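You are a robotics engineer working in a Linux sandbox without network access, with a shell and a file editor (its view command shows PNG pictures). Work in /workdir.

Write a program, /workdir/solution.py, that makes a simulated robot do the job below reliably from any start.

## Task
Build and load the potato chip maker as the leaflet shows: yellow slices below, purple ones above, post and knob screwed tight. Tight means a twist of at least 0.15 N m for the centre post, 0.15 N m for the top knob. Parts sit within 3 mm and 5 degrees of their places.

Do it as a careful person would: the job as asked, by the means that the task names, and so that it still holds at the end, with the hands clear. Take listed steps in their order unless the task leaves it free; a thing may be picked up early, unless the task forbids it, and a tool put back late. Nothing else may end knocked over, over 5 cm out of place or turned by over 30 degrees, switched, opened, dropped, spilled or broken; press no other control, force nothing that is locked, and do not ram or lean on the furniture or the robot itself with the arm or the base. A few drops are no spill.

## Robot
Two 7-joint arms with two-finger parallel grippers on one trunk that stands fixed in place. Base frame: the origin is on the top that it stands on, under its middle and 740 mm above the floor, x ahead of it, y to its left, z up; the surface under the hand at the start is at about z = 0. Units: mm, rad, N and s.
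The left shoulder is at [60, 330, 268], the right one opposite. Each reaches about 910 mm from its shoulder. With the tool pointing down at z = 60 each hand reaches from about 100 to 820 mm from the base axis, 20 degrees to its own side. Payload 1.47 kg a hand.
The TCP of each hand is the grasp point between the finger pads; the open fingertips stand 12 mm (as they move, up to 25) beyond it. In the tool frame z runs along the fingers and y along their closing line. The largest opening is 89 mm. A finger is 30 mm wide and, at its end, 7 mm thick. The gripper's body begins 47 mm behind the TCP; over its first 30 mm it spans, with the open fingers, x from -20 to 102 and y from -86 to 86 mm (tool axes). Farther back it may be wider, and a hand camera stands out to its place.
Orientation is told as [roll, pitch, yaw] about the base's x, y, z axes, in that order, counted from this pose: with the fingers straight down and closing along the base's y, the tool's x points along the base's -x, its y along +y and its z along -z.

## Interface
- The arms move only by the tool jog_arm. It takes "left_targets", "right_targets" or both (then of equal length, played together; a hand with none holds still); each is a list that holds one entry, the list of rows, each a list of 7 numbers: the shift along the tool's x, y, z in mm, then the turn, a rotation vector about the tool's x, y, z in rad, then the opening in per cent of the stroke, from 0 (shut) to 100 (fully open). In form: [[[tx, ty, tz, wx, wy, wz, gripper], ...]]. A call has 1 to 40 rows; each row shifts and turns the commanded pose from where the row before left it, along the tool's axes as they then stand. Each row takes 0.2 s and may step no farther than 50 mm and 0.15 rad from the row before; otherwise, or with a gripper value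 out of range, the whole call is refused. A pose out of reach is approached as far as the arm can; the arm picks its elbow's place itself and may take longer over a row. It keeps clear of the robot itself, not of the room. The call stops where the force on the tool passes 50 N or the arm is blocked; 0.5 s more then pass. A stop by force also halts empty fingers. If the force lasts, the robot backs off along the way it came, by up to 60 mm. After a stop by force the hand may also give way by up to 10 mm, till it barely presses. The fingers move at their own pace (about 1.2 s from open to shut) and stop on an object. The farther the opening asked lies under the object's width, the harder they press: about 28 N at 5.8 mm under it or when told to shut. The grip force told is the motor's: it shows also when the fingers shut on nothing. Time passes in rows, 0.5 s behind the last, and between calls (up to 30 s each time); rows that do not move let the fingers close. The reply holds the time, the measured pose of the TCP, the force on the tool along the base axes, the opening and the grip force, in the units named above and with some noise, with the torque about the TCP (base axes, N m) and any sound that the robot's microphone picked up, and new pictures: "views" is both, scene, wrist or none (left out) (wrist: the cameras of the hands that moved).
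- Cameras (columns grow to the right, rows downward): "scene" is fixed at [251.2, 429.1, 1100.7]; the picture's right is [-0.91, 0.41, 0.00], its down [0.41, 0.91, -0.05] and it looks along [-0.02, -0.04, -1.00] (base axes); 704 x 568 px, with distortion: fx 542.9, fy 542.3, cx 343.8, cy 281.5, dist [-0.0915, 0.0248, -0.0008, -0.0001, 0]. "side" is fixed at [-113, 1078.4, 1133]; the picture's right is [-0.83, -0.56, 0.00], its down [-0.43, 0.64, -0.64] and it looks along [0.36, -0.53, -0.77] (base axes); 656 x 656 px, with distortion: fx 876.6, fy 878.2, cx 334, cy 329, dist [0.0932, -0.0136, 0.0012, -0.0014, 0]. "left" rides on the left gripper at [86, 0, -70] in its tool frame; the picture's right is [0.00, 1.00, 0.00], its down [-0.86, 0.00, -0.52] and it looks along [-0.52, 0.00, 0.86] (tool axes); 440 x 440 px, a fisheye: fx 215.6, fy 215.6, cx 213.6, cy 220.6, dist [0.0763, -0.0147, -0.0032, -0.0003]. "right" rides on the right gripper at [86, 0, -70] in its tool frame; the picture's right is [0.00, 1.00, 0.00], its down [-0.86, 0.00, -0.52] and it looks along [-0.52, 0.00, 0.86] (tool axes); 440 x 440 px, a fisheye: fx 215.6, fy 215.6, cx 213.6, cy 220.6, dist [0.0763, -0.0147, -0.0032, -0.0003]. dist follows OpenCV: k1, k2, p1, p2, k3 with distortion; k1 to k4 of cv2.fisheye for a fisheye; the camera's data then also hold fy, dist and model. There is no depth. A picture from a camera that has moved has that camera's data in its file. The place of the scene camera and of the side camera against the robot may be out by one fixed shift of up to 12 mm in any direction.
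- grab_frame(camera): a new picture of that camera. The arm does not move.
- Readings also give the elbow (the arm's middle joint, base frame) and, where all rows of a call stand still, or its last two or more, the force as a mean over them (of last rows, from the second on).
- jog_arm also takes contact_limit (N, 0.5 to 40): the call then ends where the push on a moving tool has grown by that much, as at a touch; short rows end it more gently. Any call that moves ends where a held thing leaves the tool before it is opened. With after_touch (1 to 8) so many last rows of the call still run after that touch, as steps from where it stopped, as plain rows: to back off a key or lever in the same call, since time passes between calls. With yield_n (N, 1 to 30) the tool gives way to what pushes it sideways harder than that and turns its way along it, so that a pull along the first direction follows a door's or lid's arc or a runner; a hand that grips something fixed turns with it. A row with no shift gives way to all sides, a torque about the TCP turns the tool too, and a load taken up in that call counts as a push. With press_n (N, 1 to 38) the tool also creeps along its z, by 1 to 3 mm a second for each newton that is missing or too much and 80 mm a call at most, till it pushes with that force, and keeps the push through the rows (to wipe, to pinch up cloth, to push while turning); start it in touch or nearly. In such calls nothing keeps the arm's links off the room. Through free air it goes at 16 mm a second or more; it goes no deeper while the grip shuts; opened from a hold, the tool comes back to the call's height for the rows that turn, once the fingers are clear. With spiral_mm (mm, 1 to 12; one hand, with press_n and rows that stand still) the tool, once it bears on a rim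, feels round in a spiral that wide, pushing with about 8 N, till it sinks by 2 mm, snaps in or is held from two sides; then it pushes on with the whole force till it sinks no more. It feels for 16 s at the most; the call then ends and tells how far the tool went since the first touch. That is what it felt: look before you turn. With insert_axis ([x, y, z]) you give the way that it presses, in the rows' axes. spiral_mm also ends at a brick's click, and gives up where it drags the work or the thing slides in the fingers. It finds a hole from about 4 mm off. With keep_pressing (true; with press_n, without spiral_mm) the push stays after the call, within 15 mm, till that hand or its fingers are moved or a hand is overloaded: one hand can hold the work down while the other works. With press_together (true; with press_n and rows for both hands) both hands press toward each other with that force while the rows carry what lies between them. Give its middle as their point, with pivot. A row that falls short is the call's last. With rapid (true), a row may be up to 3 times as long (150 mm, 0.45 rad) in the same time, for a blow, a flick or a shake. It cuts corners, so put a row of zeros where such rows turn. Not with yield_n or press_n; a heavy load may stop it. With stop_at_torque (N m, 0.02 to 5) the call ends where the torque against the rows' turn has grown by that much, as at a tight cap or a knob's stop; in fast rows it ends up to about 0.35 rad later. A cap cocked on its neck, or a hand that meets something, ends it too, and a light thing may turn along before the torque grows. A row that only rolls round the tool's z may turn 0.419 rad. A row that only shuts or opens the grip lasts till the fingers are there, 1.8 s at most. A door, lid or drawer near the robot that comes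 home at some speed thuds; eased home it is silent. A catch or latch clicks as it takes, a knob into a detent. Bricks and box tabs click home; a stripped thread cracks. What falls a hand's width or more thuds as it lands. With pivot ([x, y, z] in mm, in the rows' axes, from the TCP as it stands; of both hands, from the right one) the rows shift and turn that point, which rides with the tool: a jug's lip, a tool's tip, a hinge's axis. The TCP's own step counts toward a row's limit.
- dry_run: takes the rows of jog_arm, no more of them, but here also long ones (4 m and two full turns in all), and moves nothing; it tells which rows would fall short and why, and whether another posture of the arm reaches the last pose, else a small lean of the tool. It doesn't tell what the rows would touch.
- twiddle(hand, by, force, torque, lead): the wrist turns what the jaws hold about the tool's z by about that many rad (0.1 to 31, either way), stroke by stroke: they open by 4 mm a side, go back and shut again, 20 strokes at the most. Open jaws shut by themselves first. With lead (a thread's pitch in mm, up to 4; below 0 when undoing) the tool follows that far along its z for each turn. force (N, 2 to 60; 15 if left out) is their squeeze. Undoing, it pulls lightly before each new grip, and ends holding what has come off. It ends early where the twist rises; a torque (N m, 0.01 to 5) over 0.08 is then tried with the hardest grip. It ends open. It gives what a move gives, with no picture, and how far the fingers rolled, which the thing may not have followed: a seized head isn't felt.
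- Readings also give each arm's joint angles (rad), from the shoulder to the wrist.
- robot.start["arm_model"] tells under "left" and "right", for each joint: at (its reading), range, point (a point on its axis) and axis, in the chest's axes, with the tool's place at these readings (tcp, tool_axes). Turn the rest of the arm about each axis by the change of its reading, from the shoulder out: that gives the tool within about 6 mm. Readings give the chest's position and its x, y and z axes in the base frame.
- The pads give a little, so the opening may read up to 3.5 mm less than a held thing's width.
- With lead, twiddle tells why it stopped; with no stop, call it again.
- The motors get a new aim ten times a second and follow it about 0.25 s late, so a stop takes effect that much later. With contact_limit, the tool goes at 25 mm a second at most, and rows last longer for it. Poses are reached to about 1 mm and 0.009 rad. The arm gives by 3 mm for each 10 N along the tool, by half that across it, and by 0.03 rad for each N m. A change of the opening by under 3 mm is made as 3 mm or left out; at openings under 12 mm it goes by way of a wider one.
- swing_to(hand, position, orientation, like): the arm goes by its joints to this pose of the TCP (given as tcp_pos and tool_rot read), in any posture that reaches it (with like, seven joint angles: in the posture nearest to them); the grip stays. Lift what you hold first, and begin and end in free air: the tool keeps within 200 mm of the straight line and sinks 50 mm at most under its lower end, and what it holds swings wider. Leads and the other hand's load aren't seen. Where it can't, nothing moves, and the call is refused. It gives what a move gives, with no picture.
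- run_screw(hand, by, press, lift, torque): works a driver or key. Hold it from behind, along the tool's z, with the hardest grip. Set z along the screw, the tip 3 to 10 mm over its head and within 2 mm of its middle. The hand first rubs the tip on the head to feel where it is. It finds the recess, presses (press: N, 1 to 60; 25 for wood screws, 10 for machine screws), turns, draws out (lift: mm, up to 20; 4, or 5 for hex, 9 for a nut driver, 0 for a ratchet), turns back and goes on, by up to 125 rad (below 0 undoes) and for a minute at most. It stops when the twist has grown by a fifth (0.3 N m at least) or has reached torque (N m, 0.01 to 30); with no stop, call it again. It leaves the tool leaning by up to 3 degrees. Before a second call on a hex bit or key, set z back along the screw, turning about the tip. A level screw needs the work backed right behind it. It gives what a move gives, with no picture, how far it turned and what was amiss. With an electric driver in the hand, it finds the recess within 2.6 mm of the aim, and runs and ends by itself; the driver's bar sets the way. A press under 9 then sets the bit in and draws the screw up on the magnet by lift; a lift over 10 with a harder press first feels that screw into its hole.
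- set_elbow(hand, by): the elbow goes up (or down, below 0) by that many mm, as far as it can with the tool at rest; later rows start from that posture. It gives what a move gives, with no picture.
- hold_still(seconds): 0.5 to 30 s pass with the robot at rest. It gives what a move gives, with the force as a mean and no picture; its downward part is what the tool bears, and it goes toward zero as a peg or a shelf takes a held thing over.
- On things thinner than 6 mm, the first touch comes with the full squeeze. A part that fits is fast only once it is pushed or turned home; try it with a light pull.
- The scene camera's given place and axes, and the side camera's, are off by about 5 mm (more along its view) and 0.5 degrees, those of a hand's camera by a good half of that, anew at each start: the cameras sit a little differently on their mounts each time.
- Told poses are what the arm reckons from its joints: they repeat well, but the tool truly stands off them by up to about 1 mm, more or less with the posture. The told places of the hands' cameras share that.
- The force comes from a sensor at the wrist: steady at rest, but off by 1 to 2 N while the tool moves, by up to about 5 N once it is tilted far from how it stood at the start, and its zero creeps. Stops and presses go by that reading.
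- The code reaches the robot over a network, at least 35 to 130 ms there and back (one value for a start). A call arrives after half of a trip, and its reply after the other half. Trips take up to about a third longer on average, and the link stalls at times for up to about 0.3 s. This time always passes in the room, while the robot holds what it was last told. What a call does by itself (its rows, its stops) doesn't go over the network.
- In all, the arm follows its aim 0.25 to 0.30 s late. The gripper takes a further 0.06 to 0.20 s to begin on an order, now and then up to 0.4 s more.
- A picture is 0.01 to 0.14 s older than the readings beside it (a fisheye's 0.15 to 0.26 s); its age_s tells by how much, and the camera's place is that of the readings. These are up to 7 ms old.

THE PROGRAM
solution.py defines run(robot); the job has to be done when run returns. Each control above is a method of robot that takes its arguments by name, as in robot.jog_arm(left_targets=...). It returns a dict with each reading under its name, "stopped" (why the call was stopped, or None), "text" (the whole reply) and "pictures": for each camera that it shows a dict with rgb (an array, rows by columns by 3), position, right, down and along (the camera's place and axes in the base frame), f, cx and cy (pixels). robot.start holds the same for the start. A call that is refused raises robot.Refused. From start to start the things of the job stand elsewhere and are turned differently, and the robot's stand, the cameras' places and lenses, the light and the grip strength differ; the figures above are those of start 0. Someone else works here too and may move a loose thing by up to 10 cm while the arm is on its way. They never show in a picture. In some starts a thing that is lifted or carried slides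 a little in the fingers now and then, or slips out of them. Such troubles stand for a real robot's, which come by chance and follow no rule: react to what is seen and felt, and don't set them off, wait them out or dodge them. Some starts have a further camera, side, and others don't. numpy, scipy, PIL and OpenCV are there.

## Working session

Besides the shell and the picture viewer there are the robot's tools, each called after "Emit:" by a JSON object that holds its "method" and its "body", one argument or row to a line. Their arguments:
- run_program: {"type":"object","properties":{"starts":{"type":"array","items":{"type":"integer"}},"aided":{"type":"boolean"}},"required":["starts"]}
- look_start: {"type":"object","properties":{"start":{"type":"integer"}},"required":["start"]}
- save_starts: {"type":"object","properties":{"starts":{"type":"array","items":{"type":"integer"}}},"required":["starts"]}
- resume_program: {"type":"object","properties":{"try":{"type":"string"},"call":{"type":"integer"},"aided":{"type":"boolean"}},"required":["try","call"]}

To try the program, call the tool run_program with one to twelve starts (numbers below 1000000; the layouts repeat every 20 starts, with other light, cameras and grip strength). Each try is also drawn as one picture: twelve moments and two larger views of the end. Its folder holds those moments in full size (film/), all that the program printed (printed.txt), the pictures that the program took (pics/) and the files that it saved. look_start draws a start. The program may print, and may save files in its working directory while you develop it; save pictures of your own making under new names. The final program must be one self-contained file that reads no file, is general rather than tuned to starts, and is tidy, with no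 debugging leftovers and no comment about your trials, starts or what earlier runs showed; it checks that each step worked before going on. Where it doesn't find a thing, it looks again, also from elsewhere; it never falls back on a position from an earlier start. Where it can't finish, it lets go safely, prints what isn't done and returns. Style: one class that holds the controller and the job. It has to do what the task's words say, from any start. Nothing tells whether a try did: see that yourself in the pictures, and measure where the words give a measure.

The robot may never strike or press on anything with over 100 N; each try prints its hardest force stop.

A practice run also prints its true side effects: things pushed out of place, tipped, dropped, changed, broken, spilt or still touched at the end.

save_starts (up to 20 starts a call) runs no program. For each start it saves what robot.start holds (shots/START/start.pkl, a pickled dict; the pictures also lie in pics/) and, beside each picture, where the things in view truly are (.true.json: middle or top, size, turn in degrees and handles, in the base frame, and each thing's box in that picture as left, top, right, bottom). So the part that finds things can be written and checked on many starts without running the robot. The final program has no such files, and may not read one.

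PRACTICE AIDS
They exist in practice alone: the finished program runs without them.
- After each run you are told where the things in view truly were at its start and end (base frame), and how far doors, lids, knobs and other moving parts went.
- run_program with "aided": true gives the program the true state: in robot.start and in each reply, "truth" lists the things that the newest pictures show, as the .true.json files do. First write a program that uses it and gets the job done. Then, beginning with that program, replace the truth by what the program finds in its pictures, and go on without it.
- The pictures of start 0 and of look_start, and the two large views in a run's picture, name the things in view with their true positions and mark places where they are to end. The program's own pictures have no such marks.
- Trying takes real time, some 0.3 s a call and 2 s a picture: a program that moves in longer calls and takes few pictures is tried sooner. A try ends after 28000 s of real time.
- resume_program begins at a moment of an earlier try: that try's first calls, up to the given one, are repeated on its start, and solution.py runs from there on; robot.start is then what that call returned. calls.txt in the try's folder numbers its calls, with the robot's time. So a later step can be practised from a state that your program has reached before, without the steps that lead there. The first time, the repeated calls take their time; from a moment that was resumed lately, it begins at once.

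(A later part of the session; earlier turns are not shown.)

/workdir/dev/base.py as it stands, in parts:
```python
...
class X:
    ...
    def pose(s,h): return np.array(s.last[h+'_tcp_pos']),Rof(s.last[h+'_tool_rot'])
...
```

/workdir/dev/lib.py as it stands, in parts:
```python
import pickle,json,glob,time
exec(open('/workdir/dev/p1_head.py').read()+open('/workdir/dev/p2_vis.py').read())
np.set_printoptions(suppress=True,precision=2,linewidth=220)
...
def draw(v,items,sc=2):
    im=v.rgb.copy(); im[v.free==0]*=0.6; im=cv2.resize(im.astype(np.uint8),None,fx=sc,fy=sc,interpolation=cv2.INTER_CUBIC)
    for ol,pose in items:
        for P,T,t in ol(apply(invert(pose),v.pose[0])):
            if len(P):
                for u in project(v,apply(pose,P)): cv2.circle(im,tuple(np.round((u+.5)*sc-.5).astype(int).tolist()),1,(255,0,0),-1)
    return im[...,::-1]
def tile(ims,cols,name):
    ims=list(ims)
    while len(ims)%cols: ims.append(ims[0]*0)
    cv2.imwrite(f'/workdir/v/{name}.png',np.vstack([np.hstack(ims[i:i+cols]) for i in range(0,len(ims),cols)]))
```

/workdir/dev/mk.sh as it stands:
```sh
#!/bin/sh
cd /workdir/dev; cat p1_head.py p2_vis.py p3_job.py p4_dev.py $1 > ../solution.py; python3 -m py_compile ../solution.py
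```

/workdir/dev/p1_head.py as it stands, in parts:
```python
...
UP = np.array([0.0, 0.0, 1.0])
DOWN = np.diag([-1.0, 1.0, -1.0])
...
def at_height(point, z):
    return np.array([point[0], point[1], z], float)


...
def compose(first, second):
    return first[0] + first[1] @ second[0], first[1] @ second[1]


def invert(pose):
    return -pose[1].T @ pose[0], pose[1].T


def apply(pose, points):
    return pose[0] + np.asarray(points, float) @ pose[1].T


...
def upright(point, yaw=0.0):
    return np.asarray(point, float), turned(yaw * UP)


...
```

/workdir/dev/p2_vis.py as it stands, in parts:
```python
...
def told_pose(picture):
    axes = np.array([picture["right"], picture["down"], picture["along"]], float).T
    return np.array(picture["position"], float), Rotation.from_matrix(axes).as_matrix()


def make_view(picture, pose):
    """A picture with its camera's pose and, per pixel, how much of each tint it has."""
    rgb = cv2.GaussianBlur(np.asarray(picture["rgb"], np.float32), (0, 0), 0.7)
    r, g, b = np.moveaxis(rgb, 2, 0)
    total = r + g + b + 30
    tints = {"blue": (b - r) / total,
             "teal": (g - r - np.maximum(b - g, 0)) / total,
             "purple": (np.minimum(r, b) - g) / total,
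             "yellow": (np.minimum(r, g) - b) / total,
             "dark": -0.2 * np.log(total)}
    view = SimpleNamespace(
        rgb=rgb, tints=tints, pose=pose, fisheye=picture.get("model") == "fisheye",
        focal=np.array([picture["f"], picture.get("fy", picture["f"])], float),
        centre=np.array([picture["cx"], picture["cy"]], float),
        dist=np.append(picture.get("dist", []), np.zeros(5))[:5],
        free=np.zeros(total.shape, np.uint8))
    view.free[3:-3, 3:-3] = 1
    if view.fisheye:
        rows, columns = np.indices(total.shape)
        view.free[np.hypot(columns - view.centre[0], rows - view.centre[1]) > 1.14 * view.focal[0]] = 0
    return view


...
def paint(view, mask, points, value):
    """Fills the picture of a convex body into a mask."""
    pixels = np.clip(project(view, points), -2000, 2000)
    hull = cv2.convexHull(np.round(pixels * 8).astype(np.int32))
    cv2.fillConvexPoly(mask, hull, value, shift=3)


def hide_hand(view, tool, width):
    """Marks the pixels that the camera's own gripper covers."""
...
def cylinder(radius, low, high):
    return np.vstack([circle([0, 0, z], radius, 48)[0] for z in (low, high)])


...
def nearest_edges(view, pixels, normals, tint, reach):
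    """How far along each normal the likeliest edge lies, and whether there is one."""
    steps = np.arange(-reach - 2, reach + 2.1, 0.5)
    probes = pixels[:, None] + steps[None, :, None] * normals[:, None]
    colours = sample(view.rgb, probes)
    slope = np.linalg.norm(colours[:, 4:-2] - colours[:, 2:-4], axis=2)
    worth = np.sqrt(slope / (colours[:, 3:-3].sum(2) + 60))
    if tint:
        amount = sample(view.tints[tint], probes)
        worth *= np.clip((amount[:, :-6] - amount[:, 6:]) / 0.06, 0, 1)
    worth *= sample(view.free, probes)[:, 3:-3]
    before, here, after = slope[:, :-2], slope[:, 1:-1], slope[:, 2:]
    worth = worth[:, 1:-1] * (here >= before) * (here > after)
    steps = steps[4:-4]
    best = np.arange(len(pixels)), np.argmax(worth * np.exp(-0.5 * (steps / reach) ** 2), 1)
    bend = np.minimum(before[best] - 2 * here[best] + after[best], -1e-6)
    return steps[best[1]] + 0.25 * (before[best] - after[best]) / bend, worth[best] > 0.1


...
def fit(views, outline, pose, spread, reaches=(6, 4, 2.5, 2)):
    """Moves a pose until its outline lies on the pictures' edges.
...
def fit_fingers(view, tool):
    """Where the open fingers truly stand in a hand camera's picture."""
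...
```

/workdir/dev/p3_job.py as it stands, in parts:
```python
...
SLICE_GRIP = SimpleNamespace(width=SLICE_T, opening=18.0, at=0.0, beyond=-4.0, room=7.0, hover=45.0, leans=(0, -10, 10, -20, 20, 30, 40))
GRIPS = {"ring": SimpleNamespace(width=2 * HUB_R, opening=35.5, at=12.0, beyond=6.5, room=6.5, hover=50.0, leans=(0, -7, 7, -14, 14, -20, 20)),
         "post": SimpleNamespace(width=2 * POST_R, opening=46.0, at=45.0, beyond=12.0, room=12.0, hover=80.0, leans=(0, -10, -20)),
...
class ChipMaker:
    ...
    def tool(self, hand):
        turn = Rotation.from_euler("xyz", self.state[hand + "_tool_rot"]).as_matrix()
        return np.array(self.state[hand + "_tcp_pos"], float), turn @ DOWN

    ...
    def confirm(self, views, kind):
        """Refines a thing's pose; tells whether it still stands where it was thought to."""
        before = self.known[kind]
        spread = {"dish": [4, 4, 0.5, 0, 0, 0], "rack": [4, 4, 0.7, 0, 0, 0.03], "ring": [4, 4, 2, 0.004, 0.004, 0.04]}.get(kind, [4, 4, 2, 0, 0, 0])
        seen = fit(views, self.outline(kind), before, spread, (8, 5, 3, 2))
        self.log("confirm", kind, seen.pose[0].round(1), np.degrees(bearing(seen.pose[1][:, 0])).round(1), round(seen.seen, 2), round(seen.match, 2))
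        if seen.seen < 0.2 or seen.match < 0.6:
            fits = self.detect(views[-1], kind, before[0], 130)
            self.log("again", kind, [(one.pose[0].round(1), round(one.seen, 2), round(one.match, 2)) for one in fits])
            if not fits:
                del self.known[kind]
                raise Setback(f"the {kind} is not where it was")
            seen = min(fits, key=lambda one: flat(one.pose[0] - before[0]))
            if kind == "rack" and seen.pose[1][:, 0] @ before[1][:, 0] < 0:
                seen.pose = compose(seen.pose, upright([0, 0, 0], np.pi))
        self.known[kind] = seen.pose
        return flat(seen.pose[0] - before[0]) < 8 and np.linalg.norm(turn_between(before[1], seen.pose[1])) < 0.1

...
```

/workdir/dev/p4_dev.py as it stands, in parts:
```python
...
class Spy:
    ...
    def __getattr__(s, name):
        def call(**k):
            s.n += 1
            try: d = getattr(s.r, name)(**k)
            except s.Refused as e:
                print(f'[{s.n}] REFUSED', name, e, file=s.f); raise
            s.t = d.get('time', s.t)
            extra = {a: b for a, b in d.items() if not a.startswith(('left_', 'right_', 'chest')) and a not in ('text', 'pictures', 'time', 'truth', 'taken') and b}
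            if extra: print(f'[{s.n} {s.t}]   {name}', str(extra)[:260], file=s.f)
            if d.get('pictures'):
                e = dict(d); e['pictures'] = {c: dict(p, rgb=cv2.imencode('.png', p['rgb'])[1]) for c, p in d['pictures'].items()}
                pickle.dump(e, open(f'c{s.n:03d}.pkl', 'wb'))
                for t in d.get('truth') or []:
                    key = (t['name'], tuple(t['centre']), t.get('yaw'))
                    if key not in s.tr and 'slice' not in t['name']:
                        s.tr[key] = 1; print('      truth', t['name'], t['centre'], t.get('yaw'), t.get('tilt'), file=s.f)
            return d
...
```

```bash
cd /workdir && cat runs/006_start4/log.txt runs/006_start0/log.txt | cut -c1-260
```

```text
[0 0] STEP calibrate left
[1 0.9]   jog_arm {"left joints allow a turn about the tool's z of": [5.934, -1.222]}
      truth drip dish [342.0, 1.0, 21.0] -159.0 0
      truth slotted ring [269.0, -412.0, 13.0] -92.0 0
      truth slotted ring [422.0, -327.0, 13.0] -92.0 0
      truth centre post [432.0, -458.0, 49.0] 88.0 0
[1 0.9] calibrate left 1.0
[1 0.9] STEP calibrate right
[2 1.9]   jog_arm {"right joints allow a turn about the tool's z of": [5.236, -0.698]}
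[2 1.9] calibrate right 0.99
[2 1.9] STEP put_ring 0
[3 8.0]   jog_arm {"right joints allow a turn about the tool's z of": [4.887, -4.887]}
[4 9.5]   jog_arm {"right joints allow a turn about the tool's z of": [4.712, -4.887]}
[5 15.4]   jog_arm {"left joints allow a turn about the tool's z of": [3.84, -2.967]}
[6 16.2]   jog_arm {"left joints allow a turn about the tool's z of": [3.84, -2.967]}
[6 16.2] search dish [(array([343.7,  -2.2,  -2.8]), 1.0, 0.91)]
[6 16.2] tints [(0.09, -0.06), (0.1, -0.08), (0.11, -0.1), (0.11, -0.1), (0.11, -0.1), (0.12, -0.12), None, None, (-0.09, 0.09), (-0.11, 0.1), (-0.11, 0.11), (-0.1, 0.11)]
[6 16.2] search rack [(array([340.2, 360.7,  -0.4]), 0.91, 0.83)]
[6 16.2] search ring []
[6 16.2] search post []
[6 16.2] search knob [(array([ 260.3, -284.7,    3. ]), 1.0, 1.0)]
[7 19.8]   jog_arm {"left joints allow a turn about the tool's z of": [4.887, -4.887]}
[8 21.3]   jog_arm {"left joints allow a turn about the tool's z of": [4.887, -4.712]}
[9 23.0]   jog_arm {"right joints allow a turn about the tool's z of": [3.142, -4.712]}
[10 24.4]   jog_arm {"right joints allow a turn about the tool's z of": [4.363, -4.363]}
[11 25.3]   jog_arm {"right joints allow a turn about the tool's z of": [4.363, -4.363]}
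[11 25.3] search ring [(array([ 267.3, -411. ,    3.3]), 1.0, 0.93), (array([ 421.6, -326.2,    3.5]), 1.0, 0.76)]
[11 25.3] search post [(array([ 432.5, -457.7,    3. ]), 1.0, 0.93)]
[12 28.9]   jog_arm {"right joints allow a turn about the tool's z of": [2.967, -3.142]}
[13 29.8]   jog_arm {"right joints allow a turn about the tool's z of": [2.967, -3.142]}
[13 29.8] confirm ring [ 422.  -327.1    4.4] 27.9 0.84 0.82
[14 30.8]   jog_arm {"right joints allow a turn about the tool's z of": [2.967, -2.967]}
[15 33.4]   jog_arm {'stopped': "stopped in row 8 (right hand): the force on the tool changed by as much as was asked; the commanded pose now lies on the row's line, as far along as the tool got", "right joints allow a turn about the tool's z of": [2.967, -3.1
[15 33.4] grab ring right miss [0.3 0.7 1.5] [-0.082, 0.051, 0.091, 2.641, -0.012, 0.449, 0.061]
[16 34.8]   jog_arm {"right joints allow a turn about the tool's z of": [2.967, -3.142]}
[16 34.8] width 30.1 27.7 [0.0, 0.6, 0.7]
[17 36.1]   jog_arm {"right joints allow a turn about the tool's z of": [2.967, -2.967]}
[18 40.3]   jog_arm {"right joints allow a turn about the tool's z of": [3.316, -2.793]}
[19 41.2]   jog_arm {"right joints allow a turn about the tool's z of": [3.316, -2.793]}
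      truth slotted ring [343.0, -2.0, 72.0] -20.0 0
[19 41.2] in hand ring [-0.1  0.  -0.1] [ 0.  -0.1  0. ] 0.72 0.92
[19 41.2] confirm dish [344.   -1.4  -2.7] 0.0 0.32 0.65
[20 42.3]   jog_arm {"right joints allow a turn about the tool's z of": [3.316, -3.491]}
[21 43.6]   jog_arm {'stopped': "stopped in row 3 (right hand): the force on the tool changed by as much as was asked; the commanded pose now lies on the row's line, as far along as the tool got", "right joints allow a turn about the tool's z of": [3.316, -3.4
[21 43.6] ring down 31.43 [0.3, 0.3, 0.6]
[21 43.6] SETBACK the ring did not go onto the thread
[22 45.0]   jog_arm {"right joints allow a turn about the tool's z of": [3.316, -2.618]}
[22 45.0] STEP put_ring 0
[23 46.3]   jog_arm {"right joints allow a turn about the tool's z of": [3.316, -2.793]}
[24 47.2]   jog_arm {"right joints allow a turn about the tool's z of": [3.316, -2.793]}
      truth slotted ring [343.0, -1.0, 72.0] -20.0 0
[24 47.2] in hand ring [-0.   0.  -0.1] [ 0.  -0.2  0. ] 0.72 0.94
[24 47.2] confirm dish [344.   -1.7  -2.6] 0.0 0.31 0.6
[25 48.2]   jog_arm {"right joints allow a turn about the tool's z of": [3.316, -3.491]}
[26 49.5]   jog_arm {'stopped': "stopped in row 3 (right hand): the force on the tool changed by as much as was asked; the commanded pose now lies on the row's line, as far along as the tool got", "right joints allow a turn about the tool's z of": [3.316, -3.4
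[26 49.5] ring down 31.29 [-0.1, 0.6, 0.5]
[26 49.5] SETBACK the ring did not go onto the thread
[27 51.0]   jog_arm {"right joints allow a turn about the tool's z of": [3.316, -2.618]}
[27 51.0] STEP put_ring 0
[28 52.3]   jog_arm {"right joints allow a turn about the tool's z of": [3.316, -2.793]}
[29 53.1]   jog_arm {"right joints allow a turn about the tool's z of": [3.316, -2.793]}
      truth slotted ring [344.0, -1.0, 72.0] -19.0 0
[29 53.1] in hand ring [ 0. -0.  0.] [-0.  -0.1  0. ] 0.72 0.92
[29 53.1] confirm dish [344.1  -1.5  -2.5] 0.0 0.31 0.62
[30 54.2]   jog_arm {"right joints allow a turn about the tool's z of": [3.316, -3.491]}
[31 55.4]   jog_arm {'stopped': "stopped in row 3 (right hand): the force on the tool changed by as much as was asked; the commanded pose now lies on the row's line, as far along as the tool got", "right joints allow a turn about the tool's z of": [3.316, -3.4
[31 55.4] ring down 31.49 [-0.2, 0.2, 0.5]
[31 55.4] SETBACK the ring did not go onto the thread
[32 56.9]   jog_arm {"right joints allow a turn about the tool's z of": [3.316, -2.618]}
[33 60.6]   jog_arm {"right joints allow a turn about the tool's z of": [4.887, -4.887]}
[34 62.0]   jog_arm {"right joints allow a turn about the tool's z of": [4.712, -4.887]}
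cpu 2
[0 0] STEP calibrate left
[1 0.8]   jog_arm {"left joints allow a turn about the tool's z of": [5.76, -1.571]}
      truth drip dish [322.0, 311.0, 21.0] 58.0 0
      truth slotted ring [239.0, -54.0, 13.0] -89.0 0
      truth slotted ring [389.0, 37.0, 13.0] -89.0 0
      truth centre post [405.0, -93.0, 49.0] 91.0 0
[1 0.8] calibrate left 1.0
[1 0.8] STEP calibrate right
[2 1.9]   jog_arm {"right joints allow a turn about the tool's z of": [5.411, -0.524]}
[2 1.9] calibrate right 1.0
[2 1.9] STEP put_ring 0
[3 7.8]   jog_arm {"right joints allow a turn about the tool's z of": [4.887, -4.887]}
[4 9.3]   jog_arm {"right joints allow a turn about the tool's z of": [4.712, -4.887]}
[5 16.2]   jog_arm {"left joints allow a turn about the tool's z of": [3.665, -2.967]}
[6 17.1]   jog_arm {"left joints allow a turn about the tool's z of": [3.665, -2.967]}
[6 17.1] search dish [(array([321.7, 311.4,  -2. ]), 1.0, 0.89)]
[6 17.1] tints [(-0.03, 0.01), None, (-0.02, 0.02), (-0.03, 0.02), (-0.03, 0.02), (-0.03, 0.01), (-0.03, 0.02), (-0.01, 0.01), (-0.01, 0.01), (-0.01, 0.01), (-0.03, 0.01), (-0.03, 0.01)]
[6 17.1] search rack []
[6 17.1] search ring [(array([237.7, -54.6,   3.4]), 1.0, 0.95), (array([387.7,  37.5,   3.4]), 1.0, 0.81)]
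[6 17.1] search post [(array([404.8, -92.8,   3. ]), 1.0, 0.94)]
[6 17.1] search knob [(array([222.2,  76.1,   3. ]), 1.0, 1.0)]
[7 22.2]   jog_arm {"left joints allow a turn about the tool's z of": [3.491, -3.316]}
[8 23.1]   jog_arm {"left joints allow a turn about the tool's z of": [3.491, -3.316]}
[8 23.1] confirm ring [388.6  37.4   4.2] -29.5 0.85 0.89
[9 24.1]   jog_arm {"left joints allow a turn about the tool's z of": [3.491, -3.316]}
[10 26.7]   jog_arm {'stopped': "stopped in row 8 (left hand): the force on the tool changed by as much as was asked; the commanded pose now lies on the row's line, as far along as the tool got", "left joints allow a turn about the tool's z of": [3.491, -3.316
[10 26.7] grab ring left miss [ 0.2 -0.2  1.5] [-0.101, 0.372, 0.806, 2.335, -0.49, 0.602, 0.049]
[11 28.4]   jog_arm {"left joints allow a turn about the tool's z of": [3.491, -3.316]}
[11 28.4] width 28.8 28.3 [-0.2, -0.1, 1.1]
[12 29.5]   jog_arm {"left joints allow a turn about the tool's z of": [3.491, -3.316]}
[13 33.3]   jog_arm {"left joints allow a turn about the tool's z of": [3.84, -3.84]}
[14 34.1]   jog_arm {"left joints allow a turn about the tool's z of": [3.84, -3.84]}
      truth slotted ring [322.0, 312.0, 71.0] -34.0 0
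[14 34.1] in hand ring [0.2 0.  0.1] [ 0.2 -0.1 -0.3] 0.73 0.87
[14 34.1] confirm dish [318.6 311.2  -2.2] 0.0 0.35 0.86
[15 35.1]   jog_arm {"left joints allow a turn about the tool's z of": [3.84, -3.142]}
[16 36.4]   jog_arm {'stopped': "stopped in row 3 (left hand): the force on the tool changed by as much as was asked; the commanded pose now lies on the row's line, as far along as the tool got", "left joints allow a turn about the tool's z of": [3.84, -3.142]
[16 36.4] ring down 31.34 [0.3, 0.0, 0.4]
[16 36.4] SETBACK the ring did not go onto the thread
[17 37.8]   jog_arm {"left joints allow a turn about the tool's z of": [4.014, -3.316]}
[17 37.8] STEP put_ring 0
[18 39.1]   jog_arm {"left joints allow a turn about the tool's z of": [3.84, -3.84]}
[19 40.0]   jog_arm {"left joints allow a turn about the tool's z of": [3.84, -3.84]}
      truth slotted ring [319.0, 311.0, 71.0] -33.0 1
[19 40.0] in hand ring [-0.1  0.   0. ] [ 0.2  0.4 -0.3] 0.73 0.91
[19 40.0] confirm dish [318.7 311.5  -2.4] 0.0 0.38 0.9
[20 40.9]   jog_arm {"left joints allow a turn about the tool's z of": [3.84, -3.316]}
[21 42.1]   jog_arm {'stopped': "stopped in row 3 (left hand): the force on the tool changed by as much as was asked; the commanded pose now lies on the row's line, as far along as the tool got", "left joints allow a turn about the tool's z of": [3.84, -3.316]
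[21 42.1] ring down 31.23 [0.3, 0.0, 0.0]
[21 42.1] SETBACK the ring did not go onto the thread
[22 43.5]   jog_arm {"left joints allow a turn about the tool's z of": [3.84, -3.491]}
[22 43.5] STEP put_ring 0
[23 44.9]   jog_arm {"left joints allow a turn about the tool's z of": [3.84, -3.84]}
[24 45.7]   jog_arm {"left joints allow a turn about the tool's z of": [3.84, -3.84]}
      truth slotted ring [319.0, 312.0, 71.0] -34.0 0
[24 45.7] in hand ring [ 0.   0.  -0.1] [-0.  -0.4 -0.1] 0.73 0.87
[24 45.7] confirm dish [318.5 311.4  -2.6] 0.0 0.37 0.93
[25 46.6]   jog_arm {"left joints allow a turn about the tool's z of": [3.84, -3.316]}
[26 47.8]   jog_arm {'stopped': "stopped in row 3 (left hand): the force on the tool changed by as much as was asked; the commanded pose now lies on the row's line, as far along as the tool got", "left joints allow a turn about the tool's z of": [3.84, -3.316]
[26 47.8] ring down 31.46 [-0.6, 0.2, 0.5]
[26 47.8] SETBACK the ring did not go onto the thread
[27 49.2]   jog_arm {"left joints allow a turn about the tool's z of": [3.84, -3.491]}
[28 51.1]   jog_arm {"left joints allow a turn about the tool's z of": [4.887, -4.887]}
[29 52.6]   jog_arm {"left joints allow a turn about the tool's z of": [4.887, -4.712]}
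cpu 2
```

```bash
cd /workdir && sed -i "s/a.startswith(('left_', 'right_', 'chest'))/a.startswith(('left', 'right', 'chest'))/" dev/p4_dev.py && cat >> dev/lib.py <<'EOF'
def load(run,n):
    d=pickle.load(open(f'/workdir/runs/{run}/c{n:03d}.pkl','rb'))
    for p in d['pictures'].values(): p['rgb']=cv2.imdecode(p['rgb'],1)
    return d
def toolof(d,h): return np.array(d[h+'_tcp_pos'],float),Rotation.from_euler('xyz',d[h+'_tool_rot']).as_matrix()@DOWN
_m={}
def rview(run,n):
    d=load(run,n); h=list(d['pictures'])[0]
    if (run,h) not in _m:
        for f in sorted(glob.glob(f'/workdir/runs/{run}/c*.pkl')):
            c=load(run,int(f[-7:-4]))
            if h in c['pictures']: break
        p=c['pictures'][h]; told=told_pose(p); _m[run,h]=compose(invert(fit_fingers(make_view(p,told),toolof(c,h)).pose),told)
    t=toolof(d,h); v=make_view(d['pictures'][h],compose(t,_m[run,h])); hide_hand(v,t,d[h+'_width']); v.tool=t; v.d=d; v.hand=h
    return v
def tr(v,name): return [t for t in v.d['truth'] if name in t['name']]
EOF
cat > dev/t6.py <<'EOF'
from lib import *
ims=[]
for run,n in (('006_start4',6),('006_start4',19),('006_start0',14),('006_start4',13)):
    v=rview(run,n); c=[342,1,0] if '4' in run else [322,311,0]
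    ims.append(draw(v,[(dish_outline,upright(c))],2))
tile(ims,2,'a')
EOF
cd dev; python3 t6.py; grep -n -i "dish" ba.py | head
```

```text
21:    if kind=='dish': return circ([x[10],x[11],x[9]+x[17]],x[12],120)
30:    V=[('dish',load(d+f'dish{i}.pkl')) for i in range(6)]+[('ring',load(d+f'ring{i}.pkl')) for i in range(9)]
32:    rg=max([t for t in T if 'ring' in t['name']],key=lambda t:t['centre'][1]); di=[t for t in T if 'dish' in t['name']][0]
40:            off,st=edges(f[...,2]-f[...,0],uv,n,half,-1) if kind=='dish' else edges(f.mean(2),uv,n,half)
49:    print(s,'mount',x[:6],'ring',x[6:10]-x0[6:10],'dish',x[10:12]-x0[10:12],'geo',x[12:]); print('   ',np.array([np.median(abs(r)) for r in res(x)]))
```

View /workdir/v/a.png

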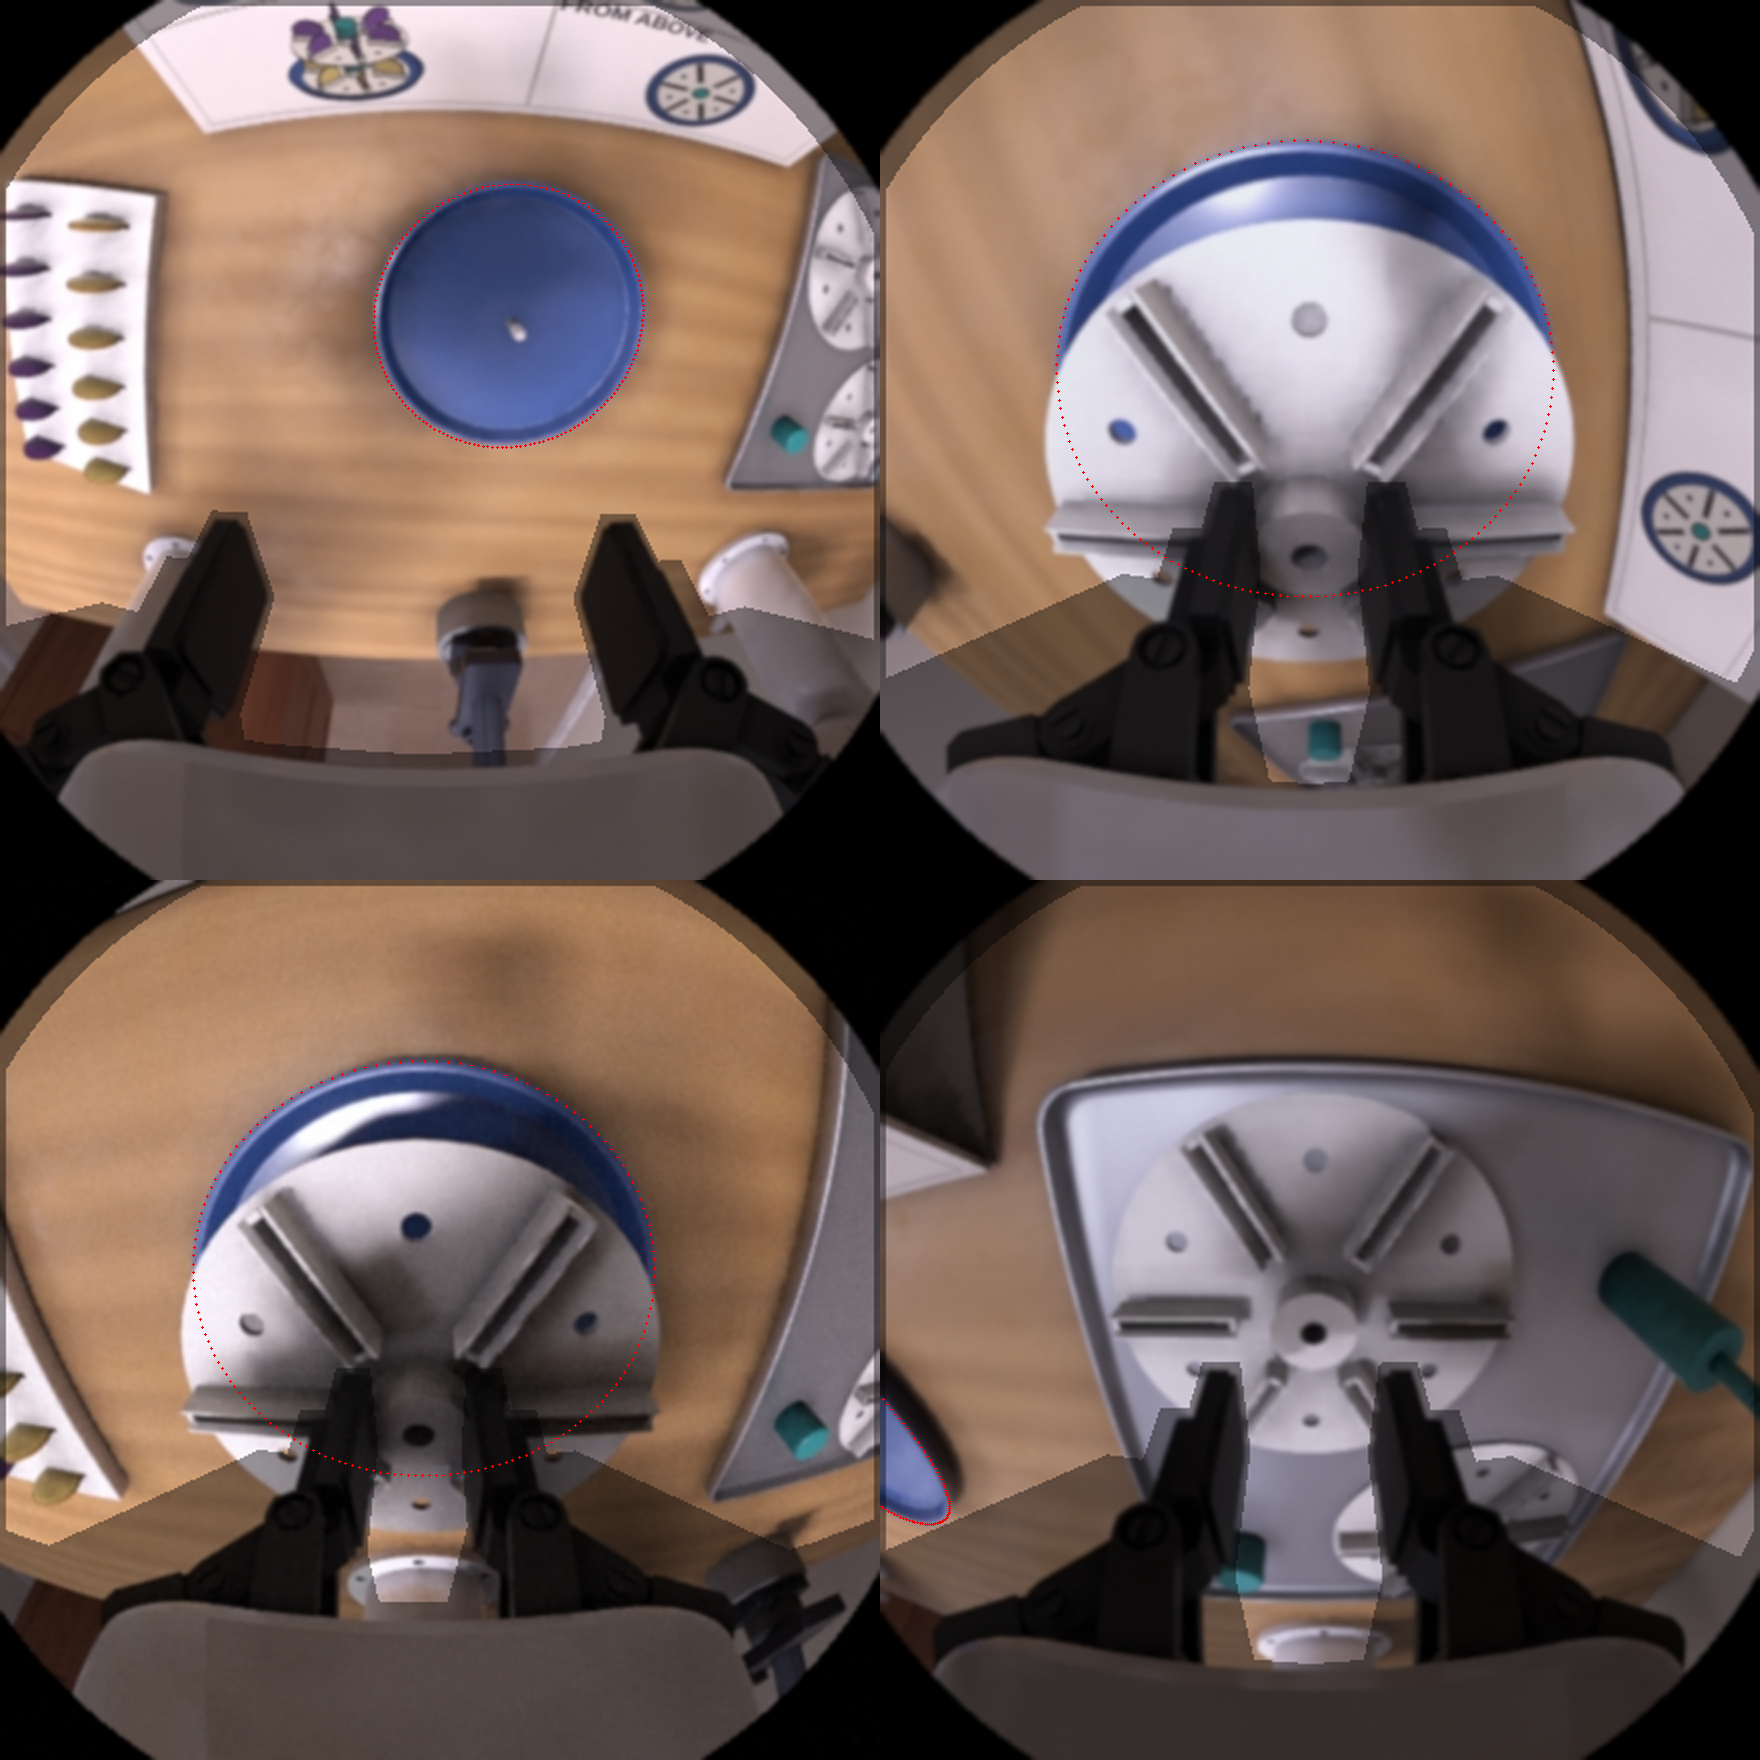

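```bash
cd /workdir && python3 - <<'EOF'
p=open('/workdir/dev/p2_vis.py').read()
p=p.replace('''tints = {"blue": (b - r) / total,''','''tints = {"blue": np.minimum((b - r) / total, 0.08),''')
p=p.replace('''        worth *= np.clip((amount[:, :-6] - amount[:, 6:]) / 0.06, 0, 1)
''','''        drop = amount[:, :-6] - amount[:, 6:]
        worth *= np.clip(drop / np.maximum(0.8 * drop.max(1, keepdims=True), 0.06), 0, 1)
''')
open('/workdir/dev/p2_vis.py','w').write(p)
p=open('/workdir/dev/p3_job.py').read()
p=p.replace("opening=35.5, at=12.0, beyond=6.5, room=6.5","opening=34.5, at=13.0, beyond=5.0, room=7.5")
open('/workdir/dev/p3_job.py','w').write(p)
EOF
cat > dev/t6.py <<'EOF'
from lib import *
ims=[]
for run,n in (('006_start4',6),('006_start4',19),('006_start4',24),('006_start0',14),('006_start0',6)):
    v=rview(run,n); c=np.array([342,1,0] if '4' in run else [322,311,0])
    if n>6: paint(v,v.free,apply(upright(v.tool[0]-31*UP),cylinder(78,0,16)),0)
    for off in ([0,0,0],[3,0,0],[-3,0,0],[0,4,0]):
        f=fit([v],dish_outline,upright(c+off),[4,4,.3,0,0,0],(8,5,3,2)); print(run,n,f.pose[0]-c,f.seen,f.match)
EOF
cd dev; python3 t6.py
```

```text
006_start4 6 [ 1.92 -0.61 -0.02] 1.0 0.79375
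006_start4 6 [ 1.99 -0.64 -0.03] 1.0 0.7875
006_start4 6 [ 1.91 -0.6  -0.02] 1.0 0.8125
006_start4 6 [ 1.95 -0.56 -0.01] 1.0 0.8
006_start4 19 [0.12 0.03 0.  ] 0.33125 0.7924528301886793
006_start4 19 [ 0.16 -0.01  0.  ] 0.33125 0.7924528301886793
006_start4 19 [ 0.14  0.02 -0.  ] 0.33125 0.7924528301886793
006_start4 19 [0.11 0.05 0.  ] 0.33125 0.7924528301886793
006_start4 24 [ 0.22 -0.15 -0.01] 0.325 0.75
006_start4 24 [ 0.23 -0.17 -0.  ] 0.325 0.75
006_start4 24 [ 0.18 -0.13  0.  ] 0.325 0.7307692307692307
006_start4 24 [ 0.23 -0.15 -0.  ] 0.325 0.75
006_start0 14 [ 0.2  -0.07  0.01] 0.36875 0.864406779661017
006_start0 14 [ 0.2  -0.05  0.  ] 0.375 0.8666666666666667
006_start0 14 [ 0.2  -0.09  0.01] 0.36875 0.864406779661017
006_start0 14 [ 0.2  -0.07  0.  ] 0.375 0.8333333333333334
006_start0 6 [ 0.63 -0.39 -0.14] 1.0 0.85
006_start0 6 [ 0.73 -0.41 -0.13] 1.0 0.85
006_start0 6 [ 0.51 -0.4  -0.16] 1.0 0.83125
006_start0 6 [ 0.51 -0.32 -0.16] 1.0 0.83125
```

```bash
cd /workdir && python3 - <<'EOF'
p=open('/workdir/dev/p3_job.py').read()
p=p.replace("""        before = self.known[kind]
""","""        before = self.known[kind]
        if kind in ("dish", "rack"):
            before = at_height(before[0], 0), before[1]
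""").replace('"dish": [4, 4, 0.5, 0, 0, 0]','"dish": [4, 4, 0.3, 0, 0, 0]')
open('/workdir/dev/p3_job.py','w').write(p)
EOF
dev/mk.sh
```

```text
(no output)
```

Emit:
{"method": "run_program", "body": {
  "starts": [4],
  "aided": true
}}

```text
start 4: the program ran to its end; ended at 399 s after 170 calls; force stops 0; side effects: none; picture: runs/007_start4/film.png
truly, at the start (base frame, mm): drip dish middle [342.0, 1.0, 21.0], turned -159.0 degrees; slotted ring middle [269.0, -412.0, 13.0], turned -92.0 degrees; yellow potato slice middle [224.0, 361.0, 28.0], turned -108.0 degrees; yellow potato slice middle [266.0, 348.0, 28.0], turned -108.0 degrees; yellow potato slice middle [308.0, 334.0, 28.0], turned -108.0 degrees; yellow potato slice middle [350.0, 321.0, 28.0], turned -108.0 degrees; yellow potato slice middle [391.0, 307.0, 28.0], turned -108.0 degrees; yellow potato slice middle [433.0, 294.0, 28.0], turned -108.0 degrees; slotted ring middle [422.0, -327.0, 13.0], turned -92.0 degrees; purple potato slice middle [248.0, 437.0, 28.0], turned -108.0 degrees; purple potato slice middle [290.0, 424.0, 28.0], turned -108.0 degrees; purple potato slice middle [332.0, 410.0, 28.0], turned -108.0 degrees; purple potato slice middle [374.0, 397.0, 28.0], turned -108.0 degrees; purple potato slice middle [416.0, 384.0, 28.0], turned -108.0 degrees; purple potato slice middle [458.0, 370.0, 28.0], turned -108.0 degrees; centre post middle [432.0, -458.0, 49.0], turned 88.0 degrees
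truly, at the end (base frame, mm): drip dish middle [344.0, 0.0, 21.0], turned -167.0 degrees; slotted ring middle [344.0, -1.0, 95.0], turned -19.0 degrees; yellow potato slice middle [389.0, 27.0, 35.0], turned -147.0 degrees; yellow potato slice middle [390.0, -23.0, 35.0], turned 154.0 degrees; yellow potato slice middle [350.0, -51.0, 35.0], turned 92.0 degrees; yellow potato slice middle [303.0, -24.0, 35.0], turned 33.0 degrees; yellow potato slice middle [302.0, 24.0, 35.0], turned 152.0 degrees; yellow potato slice middle [343.0, 48.0, 35.0], turned 93.0 degrees; slotted ring middle [344.0, 0.0, 19.0], turned -26.0 degrees; purple potato slice middle [248.0, 437.0, 28.0], turned -108.0 degrees; purple potato slice middle [290.0, 424.0, 28.0], turned -108.0 degrees; purple potato slice middle [332.0, 410.0, 28.0], turned -108.0 degrees; purple potato slice middle [374.0, 397.0, 28.0], turned -108.0 degrees; purple potato slice middle [416.0, 384.0, 28.0], turned -108.0 degrees; purple potato slice middle [458.0, 370.0, 28.0], turned -108.0 degrees; centre post middle [344.0, 0.0, 72.0], turned 163.0 degrees
Not done: screw_on knob
```

```bash
cd /workdir; cat runs/007_start4/log.txt | sed -n '18,$p' | cut -c1-220
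```

```text
[13 29.7] confirm ring [ 422.  -327.1    4.4] 27.9 0.85 0.84
[15 32.9] grab ring right miss [ 0.3  0.3 -0.6] [-0.084, 0.051, 0.091, 2.639, -0.014, 0.452, 0.059]
[16 34.3] width 30.1 27.7 [-0.1, -0.2, 0.3]
      truth slotted ring [344.0, 0.0, 72.0] -19.0 0
[19 40.5] in hand ring [ 0.2  0.  -0.1] [ 0.1 -0.   0.4] 0.73 0.92
[19 40.5] confirm dish [342.3   1.2   0. ] 0.0 0.31 0.78
[21 45.0]   jog_arm {'stopped': "stopped in row 12 (right hand): the force on the tool changed by as much as was asked; the commanded pose now lies on the row's line, as far along as the tool got", 'stopped in row 12 (ri
[21 45.0] ring down 0.37 [-0.2, -0.1, 0.6]
      truth slotted ring [342.0, 1.0, 19.0] -19.0 0
[24 48.8] see ring 0 [342.2   1.3  10.8] 101.0 0.89 0.93
[24 48.8] STEP put_slice 0
[29 60.9] confirm rack [340.5 364.8  -0.9] 72.4 0.8 0.55
[29 60.9] tints [(0.1, -0.04), (0.12, -0.09), (0.13, -0.12), (0.13, -0.13), (0.13, -0.13), None, (-0.02, 0.1), (-0.12, 0.12), (-0.16, 0.12), (-0.17, 0.13), None, None]
[29 60.9] again rack [(array([341. , 363.6,  -0.3]), 0.65, 1.0)]
[29 60.9] slice yellow [ 0.6  1.  -0.4] [ 0.2  0.  -0.3] 1.0 1.0 {'yellow': 0.10424228012561798, 'purple': -0.03682224452495575}
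[31 64.2] grab yellow left miss [-0.4 -0.1 -0.6] [-0.284, 0.028, 0.386, 2.587, -0.033, 0.531, 1.393]
[32 65.8] width 2.3 24.5 [-0.4, 0.2, 0.0]
[35 73.6] see ring 0 [342.4   1.2  10.9] 101.1 1.0 0.81
[37 77.0] slice down 0 -0.33 [ 0.5 -0.2  0.3] [-0.1, 0.2, 0.0] [0.394, 0.052, 0.4, 2.525, -0.042, 0.572, -0.545]
[40 80.8] see ring 0 [342.4   1.2  10.7] 101.1 1.0 0.82
[40 80.8] slice yellow [-1.2  1.  -0.6] [ 4.1  0.  -0. ] 1.0 0.69 {'yellow': 0.09667377173900604, 'purple': -0.03436965122818947}
[40 80.8] STEP put_slice 0
[42 87.2] confirm rack [340.8 365.   -0.5] 72.5 0.93 0.57
[42 87.2] tints [(-0.01, 0.01), (0.11, -0.06), (0.12, -0.1), (0.13, -0.12), (0.13, -0.13), (0.13, -0.13), (-0.16, 0.12), (-0.03, 0.1), (-0.12, 0.11), (-0.16, 0.12), (-0.17, 0.13), None]
[42 87.2] again rack [(array([341. , 363.9,   0.1]), 0.82, 0.91)]
[42 87.2] slice yellow [ 0.7  0.7 -0.4] [ 0.  -0.  -0.1] 1.0 0.89 {'yellow': 0.10905541479587555, 'purple': -0.058256372809410095}
[44 90.5] grab yellow left miss [-0.  -0.2 -0.3] [-0.342, -0.113, 0.431, 2.737, 0.101, 0.51, 1.264]
[45 92.2] width 2.3 24.0 [-0.3, 0.1, -0.1]
[48 100.0] see ring 0 [342.4   1.2  10.6] 101.2 1.0 0.83
[52 104.8] slice down 1 -0.32 [0.3 0.9 0.3] [-0.2, 0.2, -0.1] [0.222, 0.058, 0.698, 2.532, -0.075, 0.56, 0.656]
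[55 108.6] see ring 0 [342.5   1.   10.9] 101.4 1.0 0.85
[55 108.6] slice yellow [-0.8  0.8 -0.4] [ 3.3  0.  -0.5] 1.0 0.6 {'yellow': 0.09962853789329529, 'purple': -0.04367932677268982}
[55 108.6] STEP put_slice 0
[57 113.6] confirm rack [340.8 365.   -0.3] 72.5 1.0 0.59
[57 113.6] tints [(-0.01, 0.01), (-0.01, 0.01), (0.1, -0.04), (0.12, -0.1), (0.13, -0.12), (0.13, -0.13), (-0.21, 0.12), (-0.16, 0.12), (-0.03, 0.1), (-0.11, 0.11), (-0.16, 0.12), (-0.18, 0.13)]
[57 113.6] again rack [(array([341. , 363.8,   0.4]), 0.97, 0.86)]
[57 113.6] slice yellow [ 0.7  0.7 -0.4] [ 0.3  0.  -0.3] 1.0 1.0 {'yellow': 0.0983162373304367, 'purple': -0.040798820555210114}
[60 117.8] grab yellow left miss [-0.2 -0.4  0.5] [-0.333, -0.274, 0.424, 2.88, 0.232, 0.518, 1.131]
[61 119.4] width 2.3 25.1 [-0.3, 0.0, -0.1]
[64 128.6] see ring 0 [342.1   1.4  10.8] 101.3 0.61 0.89
[66 131.8] slice down 2 -0.07 [-0.  -0.6  0.1] [-0.4, 0.1, 1.2] [0.628, 0.182, 0.344, 2.361, -0.106, 0.611, -1.363]
[69 135.5] see ring 0 [342.1   1.1  10.6] 101.5 0.77 0.9
[69 135.5] slice yellow [ 0.4  0.5 -0.2] [0.7 0.  0.4] 1.0 0.51 {'yellow': 0.1042494848370552, 'purple': -0.06335824728012085}
[69 135.5] STEP put_slice 0
[71 143.7] confirm rack [340.8 365.1  -0.1] 72.6 0.99 0.57
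[71 143.7] tints [(0.01, 0.0), (-0.01, 0.01), (-0.01, 0.01), (0.1, -0.05), (0.12, -0.11), (0.13, -0.13), (-0.21, 0.12), (-0.21, 0.12), (-0.17, 0.12), (-0.03, 0.1), (-0.12, 0.11), (-0.16, 0.12)]
[71 143.7] again rack [(array([340.7, 364.1,   0.7]), 0.96, 0.87)]
[71 143.7] slice yellow [ 0.5  0.4 -0.3] [-0.2  0.   0.2] 1.0 0.88 {'yellow': 0.0990777388215065, 'purple': -0.04668819531798363}
[74 147.9] grab yellow left miss [-0.2 -0.6 -0.6] [-0.354, -0.452, 0.454, 3.011, 0.358, 0.569, 1.021]
[75 149.4] width 2.3 24.1 [-0.3, -0.1, 0.1]
[78 157.5] see ring 0 [341.9   1.1  10.6] 101.2 0.66 0.86
[82 162.4] slice down 3 -0.97 [-0.6  0.6  1. ] [-0.3, -0.2, 0.0] [0.386, 0.323, 0.531, 2.204, -0.251, 0.674, -0.288]
[85 166.2] see ring 0 [341.8   0.9  10.5] 101.4 0.73 0.86
[85 166.2] slice yellow [ 0.3 -0.7 -0.1] [ 0.3  0.  -0.3] 1.0 0.59 {'yellow': 0.10152393579483032, 'purple': -0.03934106230735779}
[85 166.2] STEP put_slice 0
[87 172.8] confirm rack [340.8 365.5   0.3] 72.6 0.9 0.57
[87 172.8] tints [(0.09, -0.08), (-0.01, 0.01), (-0.01, 0.01), (-0.01, 0.01), (0.09, -0.01), (0.11, -0.09), None, (-0.21, 0.12), (-0.21, 0.12), (-0.19, 0.12), (-0.03, 0.11), (-0.13, 0.11)]
[87 172.8] again rack [(array([340.5, 364.5,   0.8]), 0.82, 0.99)]
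[87 172.8] slice yellow [ 0.4  0.1 -0.2] [ 0.  -0.   0.1] 1.0 0.92 {'yellow': 0.09390489012002945, 'purple': -0.009438293986022472}
[91 177.8] grab yellow left miss [-0.3 -0.4  0.8] [-0.36, -0.55, 0.201, 3.068, 0.379, 0.733, 0.768]
[92 179.5] width 2.3 24.9 [-0.3, -0.1, 0.1]
[95 186.2] see ring 0 [342.    0.8  10.7] 101.4 0.67 0.84
[97 189.6] slice down 4 0.4 [ 0.2  0.9 -0.4] [-1.1, 0.5, 3.0] [0.188, 0.344, 0.627, 2.196, -0.309, 0.688, 0.698]
[100 193.4] see ring 0 [342.4   0.4  10.4] 101.4 0.73 0.86
[100 193.4] slice yellow [ 0.2 -0.6 -0.1] [ 0.3 -0.  -0.3] 1.0 0.56 {'yellow': 0.10322747379541397, 'purple': -0.04183128476142883}
[100 193.4] STEP put_slice 0
[102 198.5] confirm rack [340.8 366.    0.6] 72.6 0.63 0.63
[102 198.5] slice yellow [-0.2 -0.   0.2] [ 0.1 -0.  -0.1] 1.0 0.88 {'yellow': 0.07248319685459137, 'purple': -0.00485722441226244}
[105 202.6] grab yellow left miss [ 0.3  0.3 -0. ] [-0.485, -0.536, -0.017, 3.07, 0.305, 0.881, 0.543]
[106 204.4] width 2.3 24.6 [-0.4, -0.2, 0.2]
[109 210.3] see ring 0 [342.4   0.7  10.7] 101.1 0.67 0.82
[113 215.9]   jog_arm {'stopped': "stopped in row 8 (left hand): the force on the tool changed by as much as was asked; the commanded pose now lies on the row's line, as far along as the tool got", 'stopped in row 8 (lef
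[113 215.9] slice down 5 0.23 [-0.  -0.  -0.2] [-0.3, 0.0, 0.7] [-0.18, 0.281, 0.915, 2.354, -0.363, 0.646, 1.728]
[116 219.7] see ring 0 [342.6   0.7  10.4] 101.0 0.75 0.83
[116 219.7] slice yellow [ 0.6  0.8 -0.3] [-0.3  0.   1. ] 1.0 0.69 {'yellow': 0.09169818460941315, 'purple': -0.04732086509466171}
[116 219.7] STEP screw_on post
[123 236.4] confirm post [ 432.7 -457.5    4. ] 0.0 1.0 0.94
[125 239.9] grab post right miss [-0.5  0.4 -1.2] [-0.44, 0.059, 0.108, 2.524, -0.012, 0.557, 0.206]
[126 241.8] width 26.8 27.1 [0.2, 0.4, 0.7]
      truth centre post [341.0, 1.0, 107.0] 178.0 1
[129 248.2] in hand post [-1.7 -0.1  0.8] [-0.3  1.8  0. ] 0.71 0.79
[129 248.2] confirm dish [342.5   1.    0.1] 0.0 0.77 0.94
[133 253.6]   jog_arm {'stopped': "stopped in row 11 (right hand): the force on the tool changed by as much as was asked; the commanded pose now lies on the row's line, as far along as the tool got", 'stopped in row 11 (
[133 253.6] on thread 8.42 [-2.0, -2.0, -0.3]
[134 256.7] started [344.1   1.9  93.7] [-2.2, -3.2, 3.4] [0.47, -0.1, 0.02] None
[139 340.1]   twiddle {'stopped': 'the twist at the wrist rose to the torque asked for', 'fingers rolled': 17.279, 'strokes': 8}
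[139 340.1] twiddle [344.3   0.3  84.9] [0.02, 0.01, -0.01] the twist at the wrist rose to the torque asked for 17.28 [0.447, 0.131, 0.414, 2.354, -0.093, 0.67, 0.634]
[139 340.1] foot 26.8
[141 343.6] pressed [344.3   0.3  84.9] [-5.1, -5.8, 14.4] [-0.12, -0.06, -0.08] None
[142 345.1]   jog_arm {'stopped': 'stopped in row 4 (right hand): the torque grew by the amount asked; the commanded pose is now the measured one', 'stopped in row 4 (right hand)': 'the torque grew by the amount asked; t
[142 345.1] tight [344.2   0.2  84.9] [ 0.   -0.    0.06] [-0.5, -0.3, 1.0] [0.14, 0.1, 0.07] stopped in row 4 (right hand): the torque grew by the amount asked; the commanded pose is now the measured one
      truth drip dish [344.0, 0.0, 21.0] -167.0 0
      truth slotted ring [344.0, 0.0, 19.0] -26.0 0
      truth centre post [344.0, 0.0, 73.0] 163.0 0
[145 349.3] confirm dish [343.9   0.4  -0.1] 0.0 0.98 0.82
[145 349.3] see ring 0 [343.7   0.7  10.6] 101.6 1.0 0.64
[145 349.3] STEP put_ring 1
[147 353.5] search ring [(array([ 267.9, -411.4,    3.4]), 1.0, 0.92)]
[147 353.5] search post []
[149 358.2] confirm ring [ 269.3 -411.7    4.3] 28.0 0.88 0.79
[153 363.3] grab ring right miss [-0.9 -0.1 -0.1] [-0.037, -0.339, -0.384, 2.993, -0.29, 0.6, -0.105]
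[154 364.7] width 30.1 28.1 [0.3, -0.3, 0.6]
      truth slotted ring [345.0, 0.0, 148.0] -19.0 0
[157 370.9] in hand ring [-0.5  0.  -0.2] [ 0.1 -0.  -0. ] 0.75 0.89
[157 370.9] confirm dish [343.9  -0.2   0. ] 0.0 0.34 1.0
[159 375.4]   jog_arm {'stopped': "stopped in row 12 (right hand): the force on the tool changed by as much as was asked; the commanded pose now lies on the row's line, as far along as the tool got", 'stopped in row 12 (
[159 375.4] ring down 0.22 [0.0, -0.2, 0.6]
      truth slotted ring [344.0, -1.0, 95.0] -19.0 0
      truth centre post [344.0, 0.0, 72.0] 163.0 0
[162 379.2] see ring 1 [344.2  -0.8  86.4] 101.5 0.9 0.92
[162 379.2] STEP screw_on knob
[166 390.7] SETBACK the left arm fell short
[166 390.7] STEP screw_on knob
[167 391.8] SETBACK the left arm fell short
[167 391.8] STEP screw_on knob
[168 392.9] SETBACK the left arm fell short
cpu 5
```

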